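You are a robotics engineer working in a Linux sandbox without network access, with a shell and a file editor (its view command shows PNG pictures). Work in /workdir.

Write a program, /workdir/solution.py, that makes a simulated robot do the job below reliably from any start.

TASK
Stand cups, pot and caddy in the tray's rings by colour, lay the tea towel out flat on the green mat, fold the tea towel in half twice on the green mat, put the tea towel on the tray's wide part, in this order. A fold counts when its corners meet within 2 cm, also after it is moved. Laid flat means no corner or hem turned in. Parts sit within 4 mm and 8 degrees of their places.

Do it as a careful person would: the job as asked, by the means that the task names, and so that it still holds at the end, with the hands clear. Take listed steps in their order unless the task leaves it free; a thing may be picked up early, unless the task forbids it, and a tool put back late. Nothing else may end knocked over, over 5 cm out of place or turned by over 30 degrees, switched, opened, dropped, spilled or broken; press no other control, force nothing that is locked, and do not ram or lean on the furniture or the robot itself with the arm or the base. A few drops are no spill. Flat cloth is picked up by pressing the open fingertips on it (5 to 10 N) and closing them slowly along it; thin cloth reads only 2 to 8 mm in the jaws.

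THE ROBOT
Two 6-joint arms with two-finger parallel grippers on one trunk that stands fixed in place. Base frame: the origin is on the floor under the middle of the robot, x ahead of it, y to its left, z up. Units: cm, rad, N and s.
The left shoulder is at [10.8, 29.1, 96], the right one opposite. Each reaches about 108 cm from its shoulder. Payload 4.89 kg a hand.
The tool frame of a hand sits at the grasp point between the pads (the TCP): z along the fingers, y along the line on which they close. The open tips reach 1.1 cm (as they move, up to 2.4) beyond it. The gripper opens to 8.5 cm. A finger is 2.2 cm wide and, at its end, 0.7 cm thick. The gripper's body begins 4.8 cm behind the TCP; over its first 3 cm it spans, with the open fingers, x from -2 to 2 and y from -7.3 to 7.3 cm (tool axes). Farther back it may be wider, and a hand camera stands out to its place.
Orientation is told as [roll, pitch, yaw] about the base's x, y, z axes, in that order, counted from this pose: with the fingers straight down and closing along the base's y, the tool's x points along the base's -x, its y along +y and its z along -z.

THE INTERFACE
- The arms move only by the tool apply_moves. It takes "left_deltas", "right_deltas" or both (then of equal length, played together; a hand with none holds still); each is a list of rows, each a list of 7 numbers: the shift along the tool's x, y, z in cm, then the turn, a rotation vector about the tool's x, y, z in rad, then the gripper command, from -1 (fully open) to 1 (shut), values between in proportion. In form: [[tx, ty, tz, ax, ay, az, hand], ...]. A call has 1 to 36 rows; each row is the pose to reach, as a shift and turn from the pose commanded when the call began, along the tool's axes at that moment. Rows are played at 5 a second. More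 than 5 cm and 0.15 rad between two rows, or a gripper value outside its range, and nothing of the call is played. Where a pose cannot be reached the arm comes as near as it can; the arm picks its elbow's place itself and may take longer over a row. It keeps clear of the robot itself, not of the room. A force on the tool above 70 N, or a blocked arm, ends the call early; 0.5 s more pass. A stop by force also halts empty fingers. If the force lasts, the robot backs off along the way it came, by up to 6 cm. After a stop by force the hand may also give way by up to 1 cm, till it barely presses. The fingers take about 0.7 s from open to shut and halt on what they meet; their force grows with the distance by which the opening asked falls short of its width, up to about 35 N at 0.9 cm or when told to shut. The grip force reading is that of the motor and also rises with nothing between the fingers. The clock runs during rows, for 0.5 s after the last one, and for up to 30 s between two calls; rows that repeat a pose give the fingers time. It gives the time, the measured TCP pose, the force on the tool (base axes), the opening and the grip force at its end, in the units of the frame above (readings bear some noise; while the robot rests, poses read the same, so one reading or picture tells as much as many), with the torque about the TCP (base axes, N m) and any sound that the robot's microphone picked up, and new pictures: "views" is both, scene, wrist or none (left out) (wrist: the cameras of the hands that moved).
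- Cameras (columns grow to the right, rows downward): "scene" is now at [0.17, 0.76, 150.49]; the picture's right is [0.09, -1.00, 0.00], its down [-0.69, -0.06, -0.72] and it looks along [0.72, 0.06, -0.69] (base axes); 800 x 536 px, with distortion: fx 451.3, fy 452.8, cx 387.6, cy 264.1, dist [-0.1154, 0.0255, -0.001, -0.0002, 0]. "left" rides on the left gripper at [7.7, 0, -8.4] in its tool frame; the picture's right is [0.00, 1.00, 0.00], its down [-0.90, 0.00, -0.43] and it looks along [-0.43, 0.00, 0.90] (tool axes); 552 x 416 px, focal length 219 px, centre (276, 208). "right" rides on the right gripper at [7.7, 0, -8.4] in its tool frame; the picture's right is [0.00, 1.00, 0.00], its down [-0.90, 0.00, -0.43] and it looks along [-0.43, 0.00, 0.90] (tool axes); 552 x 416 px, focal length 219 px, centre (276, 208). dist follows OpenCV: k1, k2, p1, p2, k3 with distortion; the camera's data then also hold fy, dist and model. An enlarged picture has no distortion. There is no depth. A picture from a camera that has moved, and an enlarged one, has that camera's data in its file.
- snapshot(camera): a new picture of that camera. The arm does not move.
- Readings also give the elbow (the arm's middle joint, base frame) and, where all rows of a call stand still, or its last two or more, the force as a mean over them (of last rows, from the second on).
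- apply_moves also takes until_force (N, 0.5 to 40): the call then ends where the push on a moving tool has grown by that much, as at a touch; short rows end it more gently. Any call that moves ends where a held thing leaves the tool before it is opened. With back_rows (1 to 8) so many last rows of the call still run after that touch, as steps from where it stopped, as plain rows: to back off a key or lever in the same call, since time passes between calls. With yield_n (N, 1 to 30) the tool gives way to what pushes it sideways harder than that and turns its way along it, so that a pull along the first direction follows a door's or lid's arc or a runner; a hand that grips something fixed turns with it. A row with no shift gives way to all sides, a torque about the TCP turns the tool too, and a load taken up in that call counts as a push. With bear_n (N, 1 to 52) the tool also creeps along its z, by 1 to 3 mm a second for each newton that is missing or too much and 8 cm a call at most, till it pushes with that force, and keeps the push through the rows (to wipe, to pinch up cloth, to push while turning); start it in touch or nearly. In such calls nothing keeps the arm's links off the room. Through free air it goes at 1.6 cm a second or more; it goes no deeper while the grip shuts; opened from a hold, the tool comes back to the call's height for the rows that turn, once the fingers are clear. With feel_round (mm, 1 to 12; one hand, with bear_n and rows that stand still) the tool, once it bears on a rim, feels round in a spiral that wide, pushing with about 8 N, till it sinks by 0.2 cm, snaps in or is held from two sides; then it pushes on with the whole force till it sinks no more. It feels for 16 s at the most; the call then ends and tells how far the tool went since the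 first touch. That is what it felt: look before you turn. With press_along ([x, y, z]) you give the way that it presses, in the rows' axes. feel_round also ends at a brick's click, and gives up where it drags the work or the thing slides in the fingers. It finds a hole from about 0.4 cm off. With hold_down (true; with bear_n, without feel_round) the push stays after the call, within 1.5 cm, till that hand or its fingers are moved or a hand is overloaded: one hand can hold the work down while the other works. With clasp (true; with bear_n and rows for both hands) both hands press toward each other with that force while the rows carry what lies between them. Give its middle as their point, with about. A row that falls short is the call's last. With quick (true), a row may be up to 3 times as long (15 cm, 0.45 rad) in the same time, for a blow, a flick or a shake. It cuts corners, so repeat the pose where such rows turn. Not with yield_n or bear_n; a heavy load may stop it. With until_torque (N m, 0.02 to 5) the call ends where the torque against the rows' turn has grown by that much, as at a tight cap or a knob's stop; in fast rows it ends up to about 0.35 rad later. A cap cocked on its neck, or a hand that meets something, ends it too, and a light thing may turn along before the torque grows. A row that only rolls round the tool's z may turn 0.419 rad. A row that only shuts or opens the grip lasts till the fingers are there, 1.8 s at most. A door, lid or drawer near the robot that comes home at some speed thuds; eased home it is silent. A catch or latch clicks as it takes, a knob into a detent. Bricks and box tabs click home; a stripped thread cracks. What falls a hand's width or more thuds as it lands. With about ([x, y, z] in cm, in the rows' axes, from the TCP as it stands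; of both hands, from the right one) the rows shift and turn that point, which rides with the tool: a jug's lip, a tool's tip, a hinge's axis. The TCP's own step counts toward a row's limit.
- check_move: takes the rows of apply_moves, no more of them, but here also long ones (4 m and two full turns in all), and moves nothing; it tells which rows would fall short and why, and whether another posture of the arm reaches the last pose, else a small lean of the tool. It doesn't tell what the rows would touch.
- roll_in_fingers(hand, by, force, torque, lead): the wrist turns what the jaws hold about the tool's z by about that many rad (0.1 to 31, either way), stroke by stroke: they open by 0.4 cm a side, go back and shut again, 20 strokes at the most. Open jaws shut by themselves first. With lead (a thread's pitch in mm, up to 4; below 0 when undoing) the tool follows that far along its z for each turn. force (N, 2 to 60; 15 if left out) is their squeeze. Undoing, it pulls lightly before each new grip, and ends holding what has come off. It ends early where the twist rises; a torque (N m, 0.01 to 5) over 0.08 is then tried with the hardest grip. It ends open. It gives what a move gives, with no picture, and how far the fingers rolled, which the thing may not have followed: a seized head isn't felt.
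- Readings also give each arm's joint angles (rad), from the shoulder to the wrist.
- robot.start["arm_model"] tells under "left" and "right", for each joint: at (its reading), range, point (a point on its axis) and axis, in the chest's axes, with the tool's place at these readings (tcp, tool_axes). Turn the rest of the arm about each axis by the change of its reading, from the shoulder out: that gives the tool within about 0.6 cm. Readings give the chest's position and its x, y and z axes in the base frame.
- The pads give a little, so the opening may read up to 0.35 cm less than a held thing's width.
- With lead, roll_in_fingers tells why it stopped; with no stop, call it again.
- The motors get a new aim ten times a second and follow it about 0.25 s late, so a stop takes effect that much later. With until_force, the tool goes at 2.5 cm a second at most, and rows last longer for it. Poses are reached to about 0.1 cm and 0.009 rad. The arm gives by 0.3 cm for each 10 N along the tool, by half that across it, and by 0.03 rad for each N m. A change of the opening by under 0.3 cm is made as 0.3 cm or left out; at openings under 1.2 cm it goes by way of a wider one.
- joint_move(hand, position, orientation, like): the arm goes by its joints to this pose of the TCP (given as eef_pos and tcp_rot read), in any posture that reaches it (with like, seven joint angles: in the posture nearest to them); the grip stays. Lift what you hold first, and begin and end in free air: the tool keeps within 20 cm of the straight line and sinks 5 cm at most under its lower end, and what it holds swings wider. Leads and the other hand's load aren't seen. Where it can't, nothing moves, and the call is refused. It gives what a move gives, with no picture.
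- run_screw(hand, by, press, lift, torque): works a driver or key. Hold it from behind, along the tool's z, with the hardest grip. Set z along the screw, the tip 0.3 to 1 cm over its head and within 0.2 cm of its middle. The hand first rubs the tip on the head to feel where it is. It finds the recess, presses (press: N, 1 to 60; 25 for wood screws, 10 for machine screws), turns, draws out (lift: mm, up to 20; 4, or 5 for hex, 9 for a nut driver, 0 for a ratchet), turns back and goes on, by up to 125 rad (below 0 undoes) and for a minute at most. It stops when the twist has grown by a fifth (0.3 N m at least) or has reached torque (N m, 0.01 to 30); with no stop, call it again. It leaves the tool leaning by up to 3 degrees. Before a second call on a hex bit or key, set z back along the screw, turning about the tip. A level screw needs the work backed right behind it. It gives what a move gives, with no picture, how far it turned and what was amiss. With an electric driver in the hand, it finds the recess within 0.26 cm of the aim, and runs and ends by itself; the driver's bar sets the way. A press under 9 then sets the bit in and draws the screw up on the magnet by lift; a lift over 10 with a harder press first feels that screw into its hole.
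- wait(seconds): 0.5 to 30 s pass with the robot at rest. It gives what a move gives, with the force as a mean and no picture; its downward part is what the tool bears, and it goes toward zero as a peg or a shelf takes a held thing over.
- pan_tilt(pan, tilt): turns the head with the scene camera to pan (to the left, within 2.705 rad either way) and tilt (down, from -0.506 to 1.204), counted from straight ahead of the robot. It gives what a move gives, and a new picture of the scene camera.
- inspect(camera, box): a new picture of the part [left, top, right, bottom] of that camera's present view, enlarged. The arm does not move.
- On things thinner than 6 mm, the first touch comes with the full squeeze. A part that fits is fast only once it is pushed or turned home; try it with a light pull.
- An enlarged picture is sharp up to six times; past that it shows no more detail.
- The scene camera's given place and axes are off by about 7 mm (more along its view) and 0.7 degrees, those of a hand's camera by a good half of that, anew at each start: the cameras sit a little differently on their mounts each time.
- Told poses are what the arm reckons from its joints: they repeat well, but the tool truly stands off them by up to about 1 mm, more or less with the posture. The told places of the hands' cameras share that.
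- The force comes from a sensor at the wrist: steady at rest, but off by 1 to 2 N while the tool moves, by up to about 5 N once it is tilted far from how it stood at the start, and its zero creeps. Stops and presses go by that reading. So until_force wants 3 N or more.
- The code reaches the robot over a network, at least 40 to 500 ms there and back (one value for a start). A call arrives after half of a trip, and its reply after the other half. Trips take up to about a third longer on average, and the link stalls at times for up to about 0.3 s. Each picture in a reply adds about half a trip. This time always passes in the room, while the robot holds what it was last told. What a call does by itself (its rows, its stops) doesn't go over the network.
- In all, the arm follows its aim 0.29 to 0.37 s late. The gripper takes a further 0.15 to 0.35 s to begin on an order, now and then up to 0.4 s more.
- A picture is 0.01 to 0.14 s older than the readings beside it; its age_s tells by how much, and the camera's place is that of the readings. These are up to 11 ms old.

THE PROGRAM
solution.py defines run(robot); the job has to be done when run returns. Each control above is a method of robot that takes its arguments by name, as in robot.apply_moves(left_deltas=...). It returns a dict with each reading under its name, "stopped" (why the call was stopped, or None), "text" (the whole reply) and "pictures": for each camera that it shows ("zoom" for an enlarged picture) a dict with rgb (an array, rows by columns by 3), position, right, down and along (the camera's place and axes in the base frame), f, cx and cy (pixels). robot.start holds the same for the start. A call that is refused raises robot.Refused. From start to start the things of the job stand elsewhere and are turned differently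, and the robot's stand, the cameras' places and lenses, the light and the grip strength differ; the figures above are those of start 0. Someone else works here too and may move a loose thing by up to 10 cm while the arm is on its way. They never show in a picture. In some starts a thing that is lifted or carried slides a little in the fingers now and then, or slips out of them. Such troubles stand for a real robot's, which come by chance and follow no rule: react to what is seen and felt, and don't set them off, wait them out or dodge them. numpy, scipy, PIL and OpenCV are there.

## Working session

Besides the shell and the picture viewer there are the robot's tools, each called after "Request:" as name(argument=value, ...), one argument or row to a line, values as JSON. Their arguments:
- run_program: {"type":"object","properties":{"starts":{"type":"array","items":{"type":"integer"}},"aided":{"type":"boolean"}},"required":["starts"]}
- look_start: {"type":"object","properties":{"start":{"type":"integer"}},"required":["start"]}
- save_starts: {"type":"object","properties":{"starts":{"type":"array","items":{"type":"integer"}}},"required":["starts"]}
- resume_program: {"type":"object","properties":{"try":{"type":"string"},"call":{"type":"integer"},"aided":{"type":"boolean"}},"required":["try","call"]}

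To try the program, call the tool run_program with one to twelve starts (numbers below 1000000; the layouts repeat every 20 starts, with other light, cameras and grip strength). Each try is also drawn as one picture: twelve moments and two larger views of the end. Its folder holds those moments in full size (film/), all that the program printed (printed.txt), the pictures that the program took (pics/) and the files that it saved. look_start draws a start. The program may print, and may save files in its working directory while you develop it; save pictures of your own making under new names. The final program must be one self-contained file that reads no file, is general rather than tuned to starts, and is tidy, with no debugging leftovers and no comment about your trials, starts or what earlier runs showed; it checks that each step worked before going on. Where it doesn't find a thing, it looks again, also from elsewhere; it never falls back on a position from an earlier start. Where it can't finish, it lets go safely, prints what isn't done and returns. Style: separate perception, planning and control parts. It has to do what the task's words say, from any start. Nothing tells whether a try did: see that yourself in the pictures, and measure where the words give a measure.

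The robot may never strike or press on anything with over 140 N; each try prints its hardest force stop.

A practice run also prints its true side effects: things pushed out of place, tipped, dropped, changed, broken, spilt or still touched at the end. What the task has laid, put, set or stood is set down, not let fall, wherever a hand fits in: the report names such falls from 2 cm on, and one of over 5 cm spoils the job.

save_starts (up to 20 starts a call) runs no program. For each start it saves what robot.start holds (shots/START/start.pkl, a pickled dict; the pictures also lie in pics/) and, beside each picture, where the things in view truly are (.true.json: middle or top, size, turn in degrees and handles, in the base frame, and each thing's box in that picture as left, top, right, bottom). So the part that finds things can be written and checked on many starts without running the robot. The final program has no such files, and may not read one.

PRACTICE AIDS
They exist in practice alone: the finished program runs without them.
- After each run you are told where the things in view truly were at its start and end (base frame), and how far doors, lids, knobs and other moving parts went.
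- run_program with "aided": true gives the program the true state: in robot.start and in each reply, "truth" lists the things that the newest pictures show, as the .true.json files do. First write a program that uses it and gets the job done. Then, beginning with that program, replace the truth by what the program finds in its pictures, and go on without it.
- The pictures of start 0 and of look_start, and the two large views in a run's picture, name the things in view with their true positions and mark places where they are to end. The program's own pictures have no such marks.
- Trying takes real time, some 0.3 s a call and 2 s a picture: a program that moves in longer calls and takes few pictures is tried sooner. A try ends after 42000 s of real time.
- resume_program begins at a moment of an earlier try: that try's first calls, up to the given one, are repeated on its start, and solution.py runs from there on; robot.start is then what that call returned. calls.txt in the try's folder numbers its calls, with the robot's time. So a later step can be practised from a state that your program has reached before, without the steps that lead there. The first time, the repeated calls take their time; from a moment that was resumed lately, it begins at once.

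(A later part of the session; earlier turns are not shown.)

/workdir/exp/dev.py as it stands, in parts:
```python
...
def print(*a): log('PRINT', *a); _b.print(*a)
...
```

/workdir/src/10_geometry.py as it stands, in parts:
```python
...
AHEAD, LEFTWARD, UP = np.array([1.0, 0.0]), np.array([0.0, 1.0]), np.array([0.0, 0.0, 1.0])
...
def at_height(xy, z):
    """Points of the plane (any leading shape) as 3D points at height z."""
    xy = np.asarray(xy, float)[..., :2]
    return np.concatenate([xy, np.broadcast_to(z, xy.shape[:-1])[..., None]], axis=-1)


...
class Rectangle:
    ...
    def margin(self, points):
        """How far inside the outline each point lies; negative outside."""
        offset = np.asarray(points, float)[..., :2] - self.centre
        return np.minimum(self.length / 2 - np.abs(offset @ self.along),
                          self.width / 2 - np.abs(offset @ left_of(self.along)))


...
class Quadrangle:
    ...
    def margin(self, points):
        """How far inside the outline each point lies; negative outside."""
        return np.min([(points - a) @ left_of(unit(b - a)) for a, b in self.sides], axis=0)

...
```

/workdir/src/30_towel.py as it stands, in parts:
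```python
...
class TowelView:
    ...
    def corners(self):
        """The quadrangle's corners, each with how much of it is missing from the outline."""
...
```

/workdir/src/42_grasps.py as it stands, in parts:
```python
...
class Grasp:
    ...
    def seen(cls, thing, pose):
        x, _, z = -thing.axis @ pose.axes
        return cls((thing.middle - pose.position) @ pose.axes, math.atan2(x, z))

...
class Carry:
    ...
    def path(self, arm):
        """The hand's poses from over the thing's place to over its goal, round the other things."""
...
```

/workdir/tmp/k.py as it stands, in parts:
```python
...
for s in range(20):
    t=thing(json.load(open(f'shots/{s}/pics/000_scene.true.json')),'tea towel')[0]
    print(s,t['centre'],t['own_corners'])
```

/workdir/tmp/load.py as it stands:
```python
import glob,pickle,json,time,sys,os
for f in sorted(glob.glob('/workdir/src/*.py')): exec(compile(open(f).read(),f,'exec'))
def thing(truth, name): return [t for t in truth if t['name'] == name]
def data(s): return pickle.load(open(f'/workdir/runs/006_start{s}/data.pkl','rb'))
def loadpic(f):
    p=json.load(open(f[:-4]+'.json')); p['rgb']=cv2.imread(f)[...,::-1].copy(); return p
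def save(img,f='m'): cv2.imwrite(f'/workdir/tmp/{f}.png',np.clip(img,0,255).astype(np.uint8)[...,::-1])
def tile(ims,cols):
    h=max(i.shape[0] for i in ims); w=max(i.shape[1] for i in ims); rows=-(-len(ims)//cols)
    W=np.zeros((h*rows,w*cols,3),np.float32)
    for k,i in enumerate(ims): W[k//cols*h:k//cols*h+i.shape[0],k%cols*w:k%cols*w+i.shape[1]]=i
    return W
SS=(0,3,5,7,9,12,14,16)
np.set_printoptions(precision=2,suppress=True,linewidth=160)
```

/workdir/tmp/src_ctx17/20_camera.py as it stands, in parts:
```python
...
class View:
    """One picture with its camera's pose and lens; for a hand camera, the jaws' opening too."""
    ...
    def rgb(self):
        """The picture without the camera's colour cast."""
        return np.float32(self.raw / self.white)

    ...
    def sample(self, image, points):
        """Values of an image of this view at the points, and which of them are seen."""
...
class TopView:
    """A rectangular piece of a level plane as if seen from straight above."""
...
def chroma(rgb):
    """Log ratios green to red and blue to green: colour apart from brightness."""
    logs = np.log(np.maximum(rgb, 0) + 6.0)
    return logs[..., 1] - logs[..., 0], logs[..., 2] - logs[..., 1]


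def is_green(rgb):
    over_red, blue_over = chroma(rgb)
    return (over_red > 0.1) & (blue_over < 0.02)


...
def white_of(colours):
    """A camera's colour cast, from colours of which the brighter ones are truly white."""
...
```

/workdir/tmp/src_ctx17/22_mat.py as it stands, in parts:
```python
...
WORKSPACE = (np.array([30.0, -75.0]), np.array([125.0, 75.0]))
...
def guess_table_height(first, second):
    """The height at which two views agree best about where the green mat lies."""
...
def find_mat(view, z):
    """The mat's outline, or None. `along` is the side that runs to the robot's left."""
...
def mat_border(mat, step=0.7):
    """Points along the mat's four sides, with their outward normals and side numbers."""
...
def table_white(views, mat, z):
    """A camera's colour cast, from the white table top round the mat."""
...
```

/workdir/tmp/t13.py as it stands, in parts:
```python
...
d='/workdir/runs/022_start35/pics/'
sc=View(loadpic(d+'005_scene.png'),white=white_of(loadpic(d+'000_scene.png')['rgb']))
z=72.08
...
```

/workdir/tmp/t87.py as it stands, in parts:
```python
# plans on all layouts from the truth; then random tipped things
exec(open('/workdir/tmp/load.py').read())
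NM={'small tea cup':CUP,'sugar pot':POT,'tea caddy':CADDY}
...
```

View /workdir/tmp/m.png

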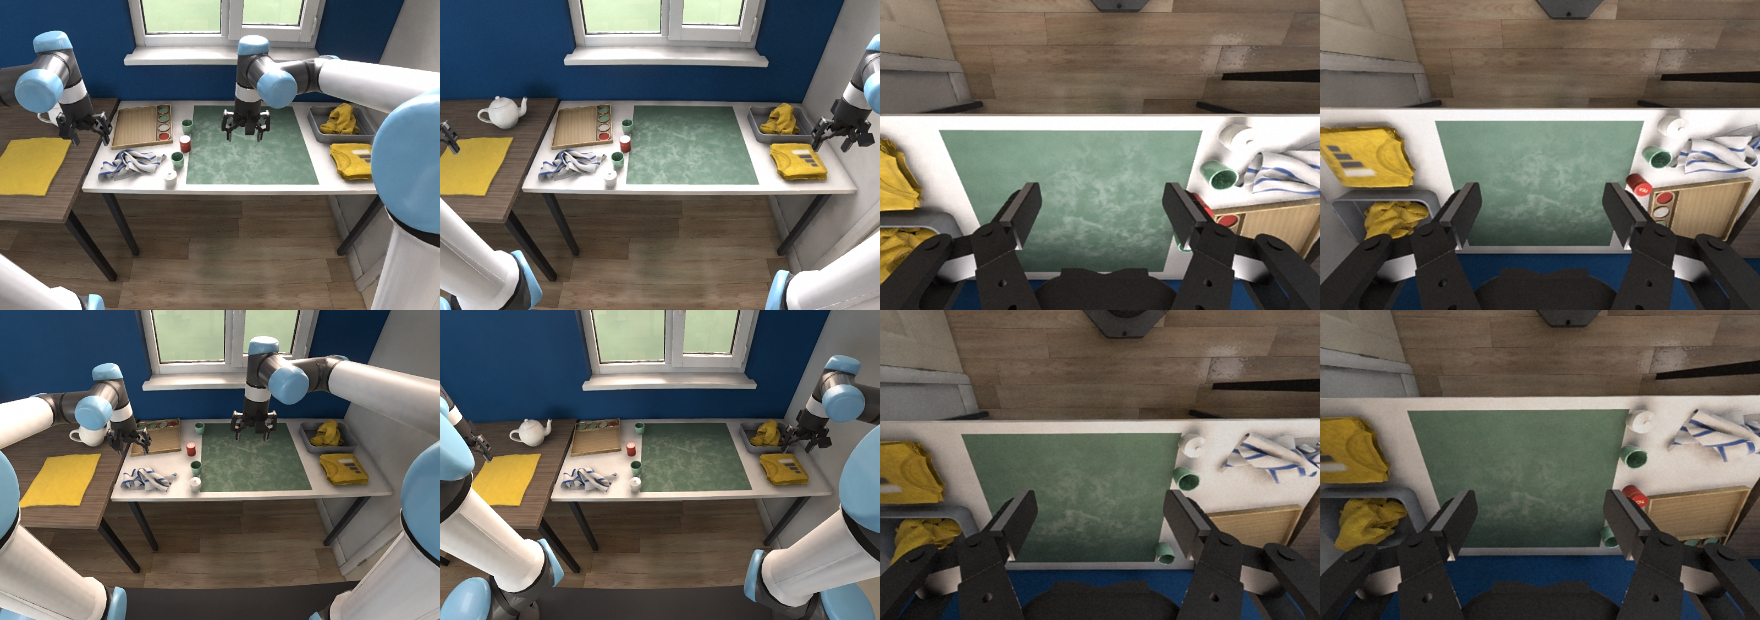

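```bash
cd /workdir; python3 - <<'EOF'
exec(open('/workdir/tmp/load.py').read())
ims=[]
for s in (84,94):
    vs=[]
    for n,n0,op in (('005_scene','000_scene',None),('002_right','000_right',8.5)):
        p=loadpic(f'runs/043_start{s}/pics/{n}.png'); v=View(p,white=white_of(loadpic(f'runs/043_start{s}/pics/{n0}.png')['rgb']),opening=op); vs.append(v)
        t=TopView(v,*WORKSPACE,72,0.4); ims+= [(t.rgb*t.seen[...,None])[::-1,::-1],np.repeat((is_green(t.rgb)&t.seen)[::-1,::-1,None],3,2)*255.]
        m=Rectangle(np.array([86,-18.]),LEFTWARD,40,40).margin(t.grid)>0
        a,b=chroma(t.rgb[m&t.seen]); print(s,n,np.percentile(a,[1,10,50,90]),np.percentile(b,[1,10,50,90,99]))
    print(guess_table_height(*vs), find_mat(vs[0],72.0))
save(tile(ims,4))
EOF
```

```text
84 005_scene [0.12 0.14 0.18 0.2 ] [-0.13 -0.12 -0.1  -0.07 -0.06]
84 002_right [-0.01  0.02  0.05  0.08] [-0.06 -0.04 -0.03 -0.    0.01]
None Rectangle(centre=array([ 88.4, -15.8]), along=array([0., 1.]), length=np.float64(53.2), width=np.float64(50.800000000000004))
94 005_scene [0.06 0.09 0.13 0.18] [-0.15 -0.13 -0.11 -0.08 -0.07]
94 002_right [0.12 0.16 0.19 0.24] [-0.16 -0.14 -0.11 -0.07 -0.04]
76.5 Rectangle(centre=array([101.6, -37.6]), along=array([-0.,  1.]), length=np.float64(20.0), width=np.float64(19.6))
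```

View /workdir/tmp/m.png

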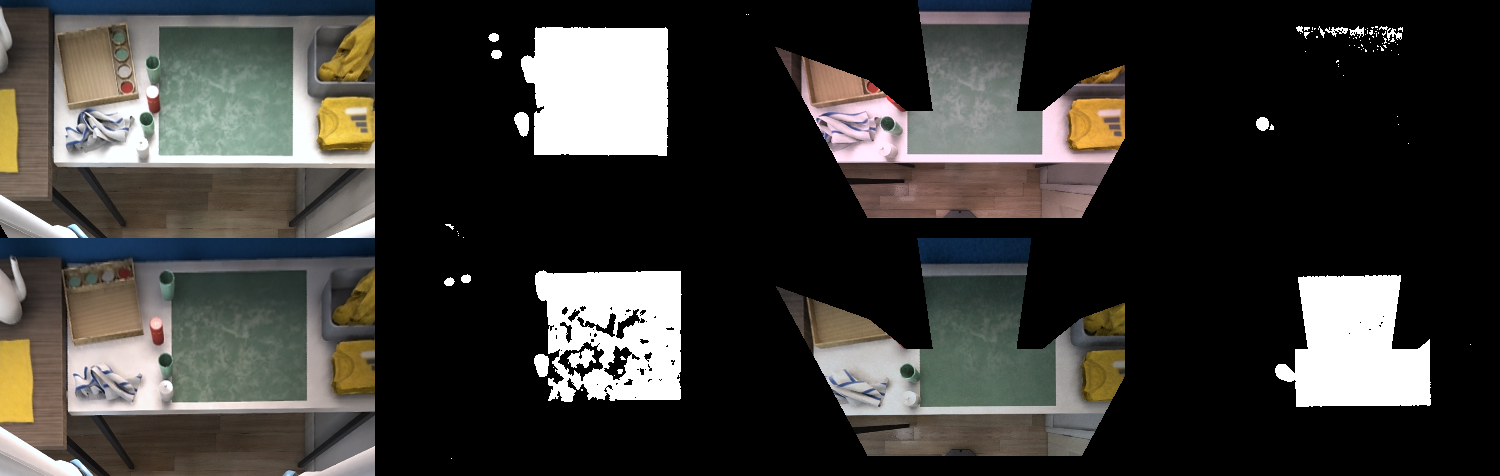

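Request:
save_starts(
  starts=[100,101,102,103,104,105,106,107,108,109,110,111,112,113,114,115,116,117,118,119],
)

```text
shots/100: start.pkl, pics/000_scene.true.json, pics/000_right.true.json, pics/000_left.true.json
shots/101: start.pkl, pics/000_scene.true.json, pics/000_right.true.json, pics/000_left.true.json
shots/102: start.pkl, pics/000_scene.true.json, pics/000_right.true.json, pics/000_left.true.json
shots/103: start.pkl, pics/000_scene.true.json, pics/000_right.true.json, pics/000_left.true.json
shots/104: start.pkl, pics/000_scene.true.json, pics/000_right.true.json, pics/000_left.true.json
shots/105: start.pkl, pics/000_scene.true.json, pics/000_right.true.json, pics/000_left.true.json
shots/106: start.pkl, pics/000_scene.true.json, pics/000_right.true.json, pics/000_left.true.json
shots/107: start.pkl, pics/000_scene.true.json, pics/000_right.true.json, pics/000_left.true.json
shots/108: start.pkl, pics/000_scene.true.json, pics/000_right.true.json, pics/000_left.true.json
shots/109: start.pkl, pics/000_scene.true.json, pics/000_right.true.json, pics/000_left.true.json
shots/110: start.pkl, pics/000_scene.true.json, pics/000_right.true.json, pics/000_left.true.json
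shots/111: start.pkl, pics/000_scene.true.json, pics/000_right.true.json, pics/000_left.true.json
shots/112: start.pkl, pics/000_scene.true.json, pics/000_right.true.json, pics/000_left.true.json
shots/113: start.pkl, pics/000_scene.true.json, pics/000_right.true.json, pics/000_left.true.json
shots/114: start.pkl, pics/000_scene.true.json, pics/000_right.true.json, pics/000_left.true.json
shots/115: start.pkl, pics/000_scene.true.json, pics/000_right.true.json, pics/000_left.true.json
shots/116: start.pkl, pics/000_scene.true.json, pics/000_right.true.json, pics/000_left.true.json
shots/117: start.pkl, pics/000_scene.true.json, pics/000_right.true.json, pics/000_left.true.json
shots/118: start.pkl, pics/000_scene.true.json, pics/000_right.true.json, pics/000_left.true.json
shots/119: start.pkl, pics/000_scene.true.json, pics/000_right.true.json, pics/000_left.true.json
```

Request:
save_starts(
  starts=[120,121,122,123,124,125,126,127,128,129,130,131,132,133,134,135,136,137,138,139],
)

```text
shots/120: start.pkl, pics/000_scene.true.json, pics/000_right.true.json, pics/000_left.true.json
shots/121: start.pkl, pics/000_scene.true.json, pics/000_right.true.json, pics/000_left.true.json
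shots/122: start.pkl, pics/000_scene.true.json, pics/000_right.true.json, pics/000_left.true.json
shots/123: start.pkl, pics/000_scene.true.json, pics/000_right.true.json, pics/000_left.true.json
shots/124: start.pkl, pics/000_scene.true.json, pics/000_right.true.json, pics/000_left.true.json
shots/125: start.pkl, pics/000_scene.true.json, pics/000_right.true.json, pics/000_left.true.json
shots/126: start.pkl, pics/000_scene.true.json, pics/000_right.true.json, pics/000_left.true.json
shots/127: start.pkl, pics/000_scene.true.json, pics/000_right.true.json, pics/000_left.true.json
shots/128: start.pkl, pics/000_scene.true.json, pics/000_right.true.json, pics/000_left.true.json
shots/129: start.pkl, pics/000_scene.true.json, pics/000_right.true.json, pics/000_left.true.json
shots/130: start.pkl, pics/000_scene.true.json, pics/000_right.true.json, pics/000_left.true.json
shots/131: start.pkl, pics/000_scene.true.json, pics/000_right.true.json, pics/000_left.true.json
shots/132: start.pkl, pics/000_scene.true.json, pics/000_right.true.json, pics/000_left.true.json
shots/133: start.pkl, pics/000_scene.true.json, pics/000_right.true.json, pics/000_left.true.json
shots/134: start.pkl, pics/000_scene.true.json, pics/000_right.true.json, pics/000_left.true.json
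shots/135: start.pkl, pics/000_scene.true.json, pics/000_right.true.json, pics/000_left.true.json
shots/136: start.pkl, pics/000_scene.true.json, pics/000_right.true.json, pics/000_left.true.json
shots/137: start.pkl, pics/000_scene.true.json, pics/000_right.true.json, pics/000_left.true.json
shots/138: start.pkl, pics/000_scene.true.json, pics/000_right.true.json, pics/000_left.true.json
shots/139: start.pkl, pics/000_scene.true.json, pics/000_right.true.json, pics/000_left.true.json
```

Request:
save_starts(
  starts=[140,141,142,143,144,145,146,147,148,149,150,151,152,153,154,155,156,157,158,159],
)

```text
shots/140: start.pkl, pics/000_scene.true.json, pics/000_right.true.json, pics/000_left.true.json
shots/141: start.pkl, pics/000_scene.true.json, pics/000_right.true.json, pics/000_left.true.json
shots/142: start.pkl, pics/000_scene.true.json, pics/000_right.true.json, pics/000_left.true.json
shots/143: start.pkl, pics/000_scene.true.json, pics/000_right.true.json, pics/000_left.true.json
shots/144: start.pkl, pics/000_scene.true.json, pics/000_right.true.json, pics/000_left.true.json
shots/145: start.pkl, pics/000_scene.true.json, pics/000_right.true.json, pics/000_left.true.json
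shots/146: start.pkl, pics/000_scene.true.json, pics/000_right.true.json, pics/000_left.true.json
shots/147: start.pkl, pics/000_scene.true.json, pics/000_right.true.json, pics/000_left.true.json
shots/148: start.pkl, pics/000_scene.true.json, pics/000_right.true.json, pics/000_left.true.json
shots/149: start.pkl, pics/000_scene.true.json, pics/000_right.true.json, pics/000_left.true.json
shots/150: start.pkl, pics/000_scene.true.json, pics/000_right.true.json, pics/000_left.true.json
shots/151: start.pkl, pics/000_scene.true.json, pics/000_right.true.json, pics/000_left.true.json
shots/152: start.pkl, pics/000_scene.true.json, pics/000_right.true.json, pics/000_left.true.json
shots/153: start.pkl, pics/000_scene.true.json, pics/000_right.true.json, pics/000_left.true.json
shots/154: start.pkl, pics/000_scene.true.json, pics/000_right.true.json, pics/000_left.true.json
shots/155: start.pkl, pics/000_scene.true.json, pics/000_right.true.json, pics/000_left.true.json
shots/156: start.pkl, pics/000_scene.true.json, pics/000_right.true.json, pics/000_left.true.json
shots/157: start.pkl, pics/000_scene.true.json, pics/000_right.true.json, pics/000_left.true.json
shots/158: start.pkl, pics/000_scene.true.json, pics/000_right.true.json, pics/000_left.true.json
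shots/159: start.pkl, pics/000_scene.true.json, pics/000_right.true.json, pics/000_left.true.json
```

Request:
save_starts(
  starts=[160,161,162,163,164,165,166,167,168,169,170,171,172,173,174,175,176,177,178,179],
)

```text
shots/160: start.pkl, pics/000_scene.true.json, pics/000_right.true.json, pics/000_left.true.json
shots/161: start.pkl, pics/000_scene.true.json, pics/000_right.true.json, pics/000_left.true.json
shots/162: start.pkl, pics/000_scene.true.json, pics/000_right.true.json, pics/000_left.true.json
shots/163: start.pkl, pics/000_scene.true.json, pics/000_right.true.json, pics/000_left.true.json
shots/164: start.pkl, pics/000_scene.true.json, pics/000_right.true.json, pics/000_left.true.json
shots/165: start.pkl, pics/000_scene.true.json, pics/000_right.true.json, pics/000_left.true.json
shots/166: start.pkl, pics/000_scene.true.json, pics/000_right.true.json, pics/000_left.true.json
shots/167: start.pkl, pics/000_scene.true.json, pics/000_right.true.json, pics/000_left.true.json
shots/168: start.pkl, pics/000_scene.true.json, pics/000_right.true.json, pics/000_left.true.json
shots/169: start.pkl, pics/000_scene.true.json, pics/000_right.true.json, pics/000_left.true.json
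shots/170: start.pkl, pics/000_scene.true.json, pics/000_right.true.json, pics/000_left.true.json
shots/171: start.pkl, pics/000_scene.true.json, pics/000_right.true.json, pics/000_left.true.json
shots/172: start.pkl, pics/000_scene.true.json, pics/000_right.true.json, pics/000_left.true.json
shots/173: start.pkl, pics/000_scene.true.json, pics/000_right.true.json, pics/000_left.true.json
shots/174: start.pkl, pics/000_scene.true.json, pics/000_right.true.json, pics/000_left.true.json
shots/175: start.pkl, pics/000_scene.true.json, pics/000_right.true.json, pics/000_left.true.json
shots/176: start.pkl, pics/000_scene.true.json, pics/000_right.true.json, pics/000_left.true.json
shots/177: start.pkl, pics/000_scene.true.json, pics/000_right.true.json, pics/000_left.true.json
shots/178: start.pkl, pics/000_scene.true.json, pics/000_right.true.json, pics/000_left.true.json
shots/179: start.pkl, pics/000_scene.true.json, pics/000_right.true.json, pics/000_left.true.json
```

Request:
save_starts(
  starts=[180,181,182,183,184,185,186,187,188,189,190,191,192,193,194,195,196,84,93,94],
)

```text
shots/180: start.pkl, pics/000_scene.true.json, pics/000_right.true.json, pics/000_left.true.json
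shots/181: start.pkl, pics/000_scene.true.json, pics/000_right.true.json, pics/000_left.true.json
shots/182: start.pkl, pics/000_scene.true.json, pics/000_right.true.json, pics/000_left.true.json
shots/183: start.pkl, pics/000_scene.true.json, pics/000_right.true.json, pics/000_left.true.json
shots/184: start.pkl, pics/000_scene.true.json, pics/000_right.true.json, pics/000_left.true.json
shots/185: start.pkl, pics/000_scene.true.json, pics/000_right.true.json, pics/000_left.true.json
shots/186: start.pkl, pics/000_scene.true.json, pics/000_right.true.json, pics/000_left.true.json
shots/187: start.pkl, pics/000_scene.true.json, pics/000_right.true.json, pics/000_left.true.json
shots/188: start.pkl, pics/000_scene.true.json, pics/000_right.true.json, pics/000_left.true.json
shots/189: start.pkl, pics/000_scene.true.json, pics/000_right.true.json, pics/000_left.true.json
shots/190: start.pkl, pics/000_scene.true.json, pics/000_right.true.json, pics/000_left.true.json
shots/191: start.pkl, pics/000_scene.true.json, pics/000_right.true.json, pics/000_left.true.json
shots/192: start.pkl, pics/000_scene.true.json, pics/000_right.true.json, pics/000_left.true.json
shots/193: start.pkl, pics/000_scene.true.json, pics/000_right.true.json, pics/000_left.true.json
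shots/194: start.pkl, pics/000_scene.true.json, pics/000_right.true.json, pics/000_left.true.json
shots/195: start.pkl, pics/000_scene.true.json, pics/000_right.true.json, pics/000_left.true.json
shots/196: start.pkl, pics/000_scene.true.json, pics/000_right.true.json, pics/000_left.true.json
shots/84: start.pkl, pics/000_scene.true.json, pics/000_right.true.json, pics/000_left.true.json
shots/93: start.pkl, pics/000_scene.true.json, pics/000_right.true.json, pics/000_left.true.json
shots/94: start.pkl, pics/000_scene.true.json, pics/000_right.true.json, pics/000_left.true.json
```

```bash
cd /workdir
cat > tmp/t98.py <<'EOF'
# colour statistics of all saved starts: table white, mat chroma, clipping
exec(open('/workdir/tmp/load.py').read())
def start_of(s):
    st=pickle.load(open(f'/workdir/shots/{s}/start.pkl','rb')); T=[]
    for f in glob.glob(f'/workdir/shots/{s}/pics/*scene*.true.json'): T=json.load(open(f))['things']
    return st,T
def mat_of(T): return Rectangle(np.array([t for t in T if t['name']=='green mat'][0]['top'][:2]),LEFTWARD,54.0,52.0)
STARTS=sorted(int(os.path.basename(d)) for d in glob.glob('/workdir/shots/*'))
if __name__=='__main__' and len(sys.argv)>1:
  R=[]
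  for s in STARTS:
    st,T=start_of(s); mat=mat_of(T)
    for cam in ('scene','right'):
        p=st['pictures'][cam]; op=8.5 if cam!='scene' else None
        w=table_white([View(p,opening=op)],mat,72.03); w0=white_of(p['rgb'])
        v=View(p,white=w,opening=op); t=TopView(v,*mat.corners(-3)[[3,1]].clip(None,None)[np.argsort([0,1])] if 0 else (mat.centre-22,mat.centre+22),72.03,0.5)
        c=t.rgb[t.seen]; a,b=chroma(c); g=(a>0.0)&(b<0.05)&(c[:,1]>40)
        pts,nr,_=mat_border(mat); tab,seen=v.sample(v.raw,at_height(pts+2*nr,72.03)); tab=tab[seen]
        R.append([s,cam=='right',*np.percentile(a[g],[3,50,97]),np.median(b[g]),np.median(c[g,1]),np.median(tab.max(1)),(tab.max(1)>=245).mean(),*w,np.abs(w-w0).max()])
  R=np.array(R); np.save('/workdir/tmp/col.npy',R)
  for k,n in enumerate('a3 a50 a97 b50 matG tab clip wR wG wB werr'.split()):
    for cam in (0,1): print(n,cam,np.percentile(R[R[:,1]==cam,k+2],[0,2,10,50,90,98,100]))
  print(R[np.argsort(R[:,3])[:6]]); print(R[np.argsort(-R[:,-1])[:8]])
EOF
python3 tmp/t98.py 1
```

```text
a3 0 [0.01 0.02 0.03 0.14 0.18 0.2  0.21]
a3 1 [0.03 0.11 0.15 0.19 0.21 0.22 0.22]
a50 0 [0.16 0.18 0.19 0.22 0.23 0.23 0.24]
a50 1 [0.1  0.19 0.2  0.22 0.24 0.24 0.25]
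a97 0 [0.23 0.23 0.24 0.26 0.28 0.29 0.3 ]
a97 1 [0.13 0.23 0.24 0.26 0.29 0.31 0.32]
b50 0 [-0.13 -0.12 -0.12 -0.11 -0.09 -0.09 -0.08]
b50 1 [-0.15 -0.14 -0.12 -0.11 -0.1  -0.09 -0.07]
matG 0 [ 60.92  66.38  79.64 100.71 129.8  144.17 152.41]
matG 1 [ 74.68  81.31  88.57 111.47 138.63 150.97 187.88]
tab 0 [ 76.    99.52 122.45 154.5  196.55 221.24 238.  ]
tab 1 [139.  157.  173.8 211.  254.  255.  255. ]
clip 0 [0.   0.   0.   0.01 0.27 0.41 0.48]
clip 1 [0.   0.   0.   0.17 0.62 0.89 0.99]
wR 0 [0.89 0.98 1.   1.04 1.08 1.11 1.13]
wR 1 [0.92 0.96 0.99 1.04 1.08 1.1  1.14]
wG 0 [0.98 0.99 0.99 1.01 1.02 1.03 1.06]
wG 1 [0.98 0.99 1.   1.01 1.02 1.03 1.03]
wB 0 [0.87 0.88 0.91 0.95 1.   1.02 1.06]
wB 1 [0.87 0.89 0.91 0.95 1.   1.03 1.06]
werr 0 [0.   0.   0.01 0.02 0.04 0.05 0.06]
werr 1 [0.   0.   0.   0.   0.02 0.06 0.11]
[[174.     1.     0.08   0.1    0.13  -0.14 187.88 255.     0.89   0.96   0.98   0.96   0.11]
 [157.     0.     0.04   0.16   0.24  -0.12 114.21 169.5    0.22   1.05   1.01   0.94   0.05]
 [ 94.     0.     0.11   0.17   0.24  -0.12  97.41 131.     0.01   1.07   1.     0.93   0.05]
 [120.     0.     0.09   0.18   0.23  -0.1  132.88  76.     0.06   1.05   1.     0.94   0.02]
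 [160.     0.     0.05   0.18   0.23  -0.11 152.41 238.     0.48   1.08   1.01   0.91   0.04]
 [182.     0.     0.07   0.18   0.26  -0.1   71.58 139.     0.     1.11   1.02   0.87   0.03]]
[[174.     1.     0.08   0.1    0.13  -0.14 187.88 255.     0.89   0.96   0.98   0.96   0.11]
 [ 84.     1.     0.15   0.2    0.24  -0.08 151.24 255.     0.91   1.04   1.     0.96   0.09]
 [109.     0.     0.13   0.2    0.29  -0.11  89.78 117.     0.02   1.06   1.01   0.93   0.06]
 [133.     0.     0.14   0.21   0.29  -0.1   76.92 120.     0.01   1.07   1.     0.92   0.06]
 [157.     1.     0.12   0.19   0.26  -0.12 135.83 254.     0.63   1.09   1.01   0.9    0.06]
 [160.     1.     0.15   0.19   0.23  -0.11 152.25 255.     0.66   1.06   1.02   0.92   0.06]
 [139.     0.     0.14   0.2    0.29  -0.1   86.26 114.     0.     1.07   1.01   0.92   0.05]
 [157.     0.     0.04   0.16   0.24  -0.12 114.21 169.5    0.22   1.05   1.01   0.94   0.05]]
```

```bash
cd /workdir; grep -n ">" runs/043_start93/log.txt | cut -c1-230 | head -24; ls runs/043_start93/pics | grep png | head -40 | tr '\n' ' '; python3 - <<'EOF'
exec(open('/workdir/tmp/load.py').read())
fs=sorted(glob.glob('runs/043_start93/pics/*.png')); i=[k for k,f in enumerate(fs) if 'zoom' in f][1]
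save(tile([cv2.resize(loadpic(f)['rgb'],(552,400)) for f in fs[i:i+6]],3))
EOF
```

```text
10:   > touch_table 72.02491113059743
25:   > calibrate_mount (array([ 0.25, -0.02, -0.35, -0.  ,  0.  , -0.01]), array([ 83.96, -15.09]), np.float64(0.11))
26:   > calibrate_mount (array([ 0.06, -0.22,  1.  , -0.01,  0.  , -0.  ]), array([ 84.01, -15.06]), np.float64(0.07))
27:   > calibrate_mount (array([-1.2 , -0.08,  1.08, -0.  ,  0.01,  0.01]), array([ 84.01, -15.06]), np.float64(0.06))
28:   > table_edge_x 54.97915259919943
35:   > refine_tray (array([92.17, 35.43]), np.float64(0.89), 'err [-0.03  0.13] 0.1')
36:   > find_pose (3, 'pot [81.14 39.27 75.47] tilt 0 az 0 sc 0.14 err [22.84 17.17  0.67] tilt 0')
37:   > find_pose (3, 'pot [72.38 56.34 76.62] tilt 86 az -1 sc 0.46 err [14.08 34.24  1.82] tilt 0')
38:   > find_pose (3, 'pot [78.02 59.12 74.74] tilt 70 az -9 sc 0.41 err [19.72 37.02 -0.06] tilt 0')
39:   > find_pose (3, 'pot [109.57  57.86  75.02] tilt 30 az -14 sc 0.40 err [51.27 35.76  0.22] tilt 0')
40:   > find_pose (3, 'pot [95.07 56.27 74.42] tilt 120 az -87 sc 0.36 err [36.77 34.17 -0.38] tilt 0')
41:   > find_likely pot [72.38 56.34 76.62] tilt 86 az -1 sc 0.46 err [14.08 34.24  1.82] tilt 0 | pot [78.02 59.12 74.74] tilt 70 az -9 sc 0.41 err [19.72 37.02 -0.06] tilt 0 | pot [109.57  57.86  75.02] tilt 30 az -14 sc 0.40 er
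48:   > find_pose (6, 'pot [71.19 57.82 74.87] tilt 0 az 0 sc 0.19 err [12.89 35.72  0.07] tilt 0')
56:   > find_pose (6, 'pot [77.66 57.85 75.2 ] tilt 76 az 7 sc 0.34 err [19.36 35.75  0.4 ] tilt 0')
64:   > find_pose (6, 'pot [109.15  57.87  75.4 ] tilt 38 az 9 sc 0.37 err [50.85 35.77  0.6 ] tilt 0')
72:   > find_pose (6, 'pot [96.11 57.75 74.46] tilt 114 az -180 sc 0.32 err [37.81 35.65 -0.34] tilt 0')
73:   > survey_tea_set cup [68.39 17.46 74.62] tilt 0 az 0 sc 0.81 err [-0.01  0.06  0.02] tilt 0 | cup [87.65 14.9  74.62] tilt 0 az 0 sc 0.79 err [-0.05  0.2   0.02] tilt 0 | caddy [77.26 15.4  74.87] tilt 0 az 0 sc 0.90 err [-0
74:   > plan_carry ('cup', array([68.39, 17.46, 74.62]), array([81.51, 25.76, 75.22]), 0.0, array([0.89, 0.  , 0.  , 0.  ]))
75:   > plan_carry ('cup', array([87.65, 14.9 , 74.62]), array([81.51, 25.76, 75.22]), 0.0, array([0.89, 0.  , 0.  , 0.  ]))
78:   > refine_place cup [68.37 17.45 74.62] tilt 0 az 0 sc 0.82 err [-0.03  0.05  0.02] tilt 0 shift [-0.02 -0.01  0.  ]
84:   > refine_held ('cup [81.44 25.9  81.83] tilt 1 az 151 sc 0.49 err [-0.06  0.1   0.03] tilt 1', 'shift', array([-0. ,  0.1, -0. ]))
85:   > refine_tray (array([92.12, 35.36]), np.float64(0.94), 'err [-0.08  0.06] 0.1')
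88:   > refine_held ('cup [81.45 25.69 77.13] tilt 0 az -90 sc 0.54 err [-0.05  0.09  0.03] tilt 0', 'shift', array([-0.  ,  0.01,  0.03]))
89:   > refine_tray (array([92.13, 35.34]), np.float64(0.93), 'err [-0.07  0.04] 0.1')
000_left.png 000_right.png 000_scene.png 002_right.png 004_scene.png 012_right.png 013_left.png 015_right.png 016_left.png 019_right.png 020_left.png 022_right.png 023_left.png 026_zoom.png 027_zoom.png 029_left.png 032_left.png 035_left.png 037_left.png 040_left.png 044_left.png 046_left.png 049_left.png 053_left.png 055_left.png 058_left.png 062_left.png 064_left.png 067_left.png 070_left.png 076_left.png 078_left.png 084_left.png 090_left.png 092_left.png 101_zoom.png 103_left.png 105_left.png 108_left.png 110_left.png 
```

View /workdir/tmp/m.png

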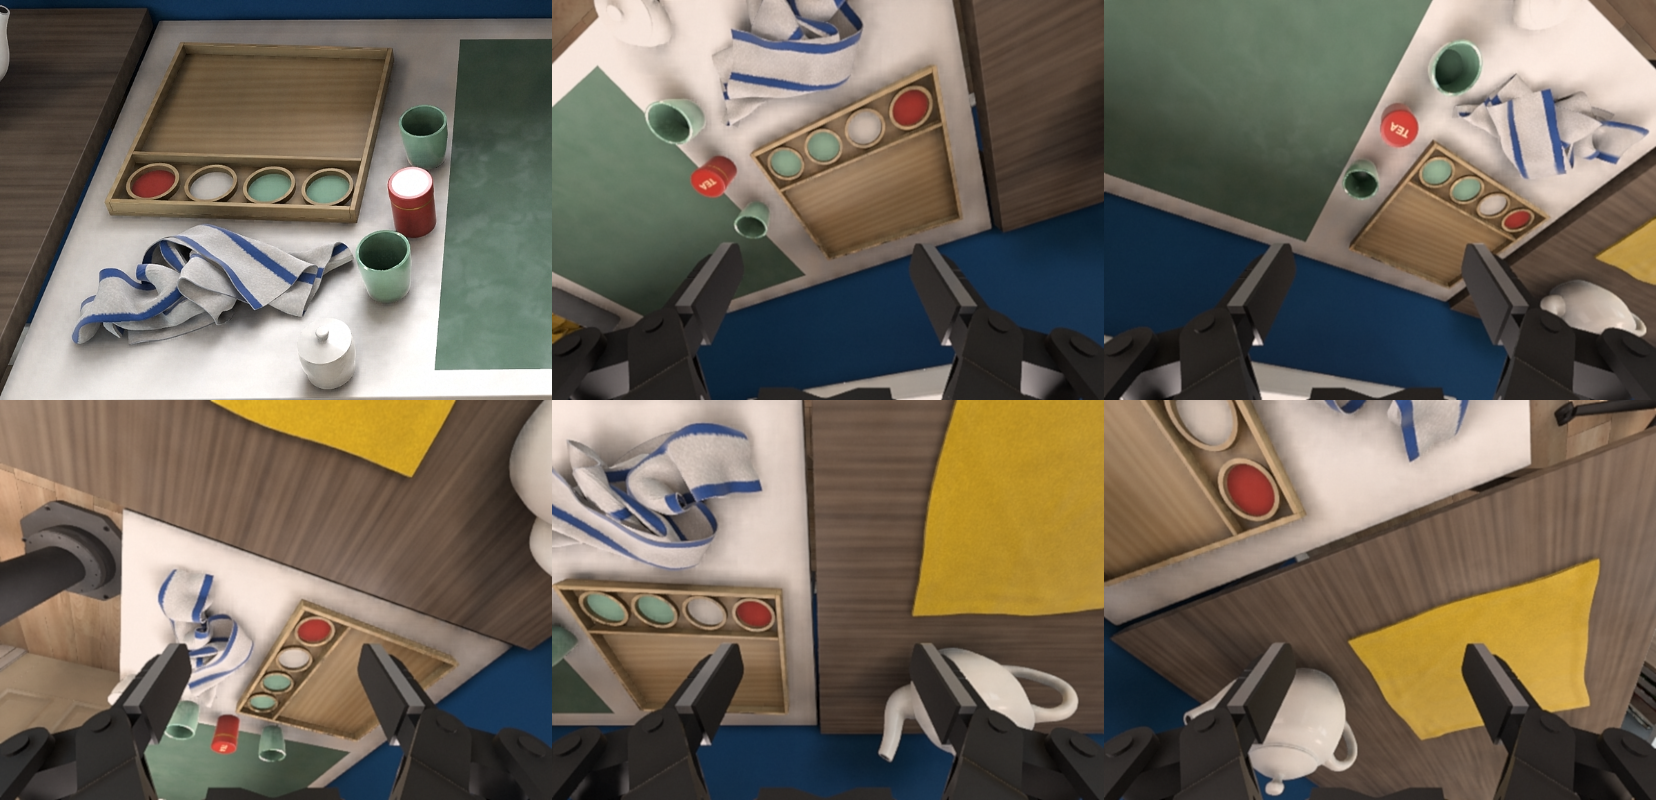

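```bash
cd /workdir; cat src/24_outlines.py
```

```text
# ======================================================================================
# Perception: matching the outlines of known shapes to a picture's edges
# ======================================================================================

class Edges:
    """The colour edges of a view, blurred to about `grain` cm at the distance of `near`."""

    def __init__(self, view, near, grain):
        self.view = view
        self.pixels_per_cm = view.focal[0] / distance(view.position, near)
        blur = max(0.8, grain * self.pixels_per_cm)
        smooth = cv2.GaussianBlur(np.log(view.rgb + 25.0), (0, 0), max(0.8, blur / 2))
        dx, dy = (cv2.Sobel(smooth, cv2.CV_32F, *order) for order in ((1, 0), (0, 1)))
        tensor = np.dstack([(dx * dx + dy * dy).sum(axis=2), (dx * dx - dy * dy).sum(axis=2),
                            2 * (dx * dy).sum(axis=2)])
        self.tensor = cv2.GaussianBlur(tensor, (0, 0), blur / 2)
        noise = 1.5 * np.median(self.tensor[..., 0]) + 1e-4
        self.direction = np.float32(self.tensor[..., 1:] / (self.tensor[..., :1] + noise))

    def normals(self, points, tangents):
        step = self.view.project(points + 0.05 * tangents)[0] - self.view.project(points)[0]
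        step /= np.maximum(np.linalg.norm(step, axis=-1, keepdims=True), 1e-9)
        return np.stack([-step[..., 1], step[..., 0]], axis=-1)

    @staticmethod
    def doubled(normals):
        x, y = normals[..., 0], normals[..., 1]
        return np.stack([x * x - y * y, 2 * x * y], axis=-1)

    def agreement(self, points, tangents, shifts):
        """For each shift of an outline: summed edge agreement, and how many points are seen."""
        wanted = self.doubled(self.normals(points, tangents))
        found, seen = self.view.sample(self.direction, points + shifts[:, None])
        return ((found * wanted).sum(axis=-1) * seen).sum(axis=-1), seen.sum(axis=-1)

    def nearest(self, points, tangents, reach):
        """The strongest edge within reach across each outline point: pixel, normal, weight."""
        pixels, seen = self.view.project(points)
        normals = self.normals(points, tangents)
        offsets = np.linspace(-1, 1, 25) * max(reach * self.pixels_per_cm, 1.5)
        lines = np.float32(pixels[:, None] + offsets[:, None] * normals[:, None])
        wanted = self.doubled(normals)[:, None]
        across = (cv2.remap(self.tensor, lines, None, cv2.INTER_CUBIC)[..., 1:] * wanted).sum(-1)
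        aligned = (cv2.remap(self.direction, lines, None, cv2.INTER_LINEAR) * wanted).sum(-1)
        peaks = (across >= np.roll(across, 1, axis=1)) & (across >= np.roll(across, -1, axis=1))
        peaks[:, [0, -1]] = False
        merit = peaks * np.maximum(across, 0) ** 0.25 * (1.2 - (offsets / offsets[-1]) ** 2)
        rows, best = np.arange(len(points)), np.argmax(merit, axis=1)
        weights = np.maximum(aligned[rows, best], 0) * peaks[rows, best] * seen
        return lines[rows, best], normals, weights


def best_agreement(edge_maps, outline_in, shifts):
    """Mean agreement (-1 to 1) of an outline over several views, for each shift."""
    total, count = np.zeros(len(shifts)), np.zeros(len(shifts))
    for edges in edge_maps:
        points, tangents = outline_in(edges.view)
        if len(points):
            agreement, seen = edges.agreement(points, tangents, shifts)
            total += agreement / len(points)
            count += seen / len(points)
    return total / np.maximum(count, 0.6 * len(edge_maps))


def fit_outline(edge_maps, outline_in, moved, pose, reaches):
    """Refines a pose. outline_in(view, pose) gives the outline's points and tangents there,
    and moved(points, pose, change) the same points after a small change of the pose."""
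    pose = np.array(pose, float)
    for reach in reaches:
        matches = []
        for edges in edge_maps:
            points, tangents = outline_in(edges.view, pose)
            if len(points):
                matches.append((edges, points, *edges.nearest(points, tangents, reach)))

        def misfits(change):
            parts = [weights / edges.pixels_per_cm * (normals * (
                edges.view.project(moved(points, pose, change))[0] - pixels)).sum(axis=1)
                for edges, points, pixels, normals, weights in matches]
            return np.concatenate(parts + [0.02 * change])

        pose = pose + optimize.least_squares(misfits, np.zeros(len(pose)), loss="cauchy",
                                             f_scale=reach / 4).x
    return pose


def square_to(axis):
    """Two directions that are square to an axis and to each other."""
    first = unit(np.cross(axis, np.eye(3)[np.argmin(np.abs(axis))]))
    return np.array([first, np.cross(axis, first)])


def circles(foot, axis, rounds, count):
    """Points and tangents of circles round an axis, each given by its height and radius."""
    angles = np.arange(count) * 2 * math.pi / count
    outward = np.stack([np.cos(angles), np.sin(angles)], axis=1) @ square_to(axis)
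    points = [foot + height * axis + radius * outward for height, radius in rounds]
    return np.reshape(points, (-1, 3)), np.tile(np.cross(axis, outward), (len(rounds), 1))


def silhouette(view, cloud, count):
    """Points and tangents along the outer outline of a convex cloud of points."""
    local = (cloud - view.position) @ view.axes
    if local[:, 2].min() < 1:
        return np.zeros((0, 3)), np.zeros((0, 3))
    flat = np.float32(1000 * local[:, :2] / local[:, 2:])
    order = cv2.convexHull(flat, returnPoints=False)[:, 0]
    order = np.append(order, order[0])
    travelled = np.r_[0, np.cumsum(np.linalg.norm(np.diff(flat[order], axis=0), axis=1))]
    stations = (np.arange(count) + 0.5) * travelled[-1] / count
    piece = np.searchsorted(travelled, stations) - 1
    share = (stations - travelled[piece]) / np.diff(travelled)[piece]
    steps = np.diff(cloud[order], axis=0)[piece]
    return (cloud[order[piece]] + share[:, None] * steps,
            steps / np.linalg.norm(steps, axis=1, keepdims=True))


def joined(outlines):
    return tuple(np.concatenate(part) for part in zip(*outlines))


def directions(count):
    """Directions that are evenly spread over all of space."""
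    heights, angles = 1 - (2 * np.arange(count) + 1) / count, np.arange(count) * math.pi * (3 - 5 ** 0.5)
    return at_height(np.sqrt(1 - heights ** 2)[:, None] * heading(angles).T, heights)


def square_of_shifts(reach, step, heights=(0.0,)):
    line = np.arange(-reach, reach + step / 2, step)
    return np.array(list(itertools.product(line, line, heights)))
```

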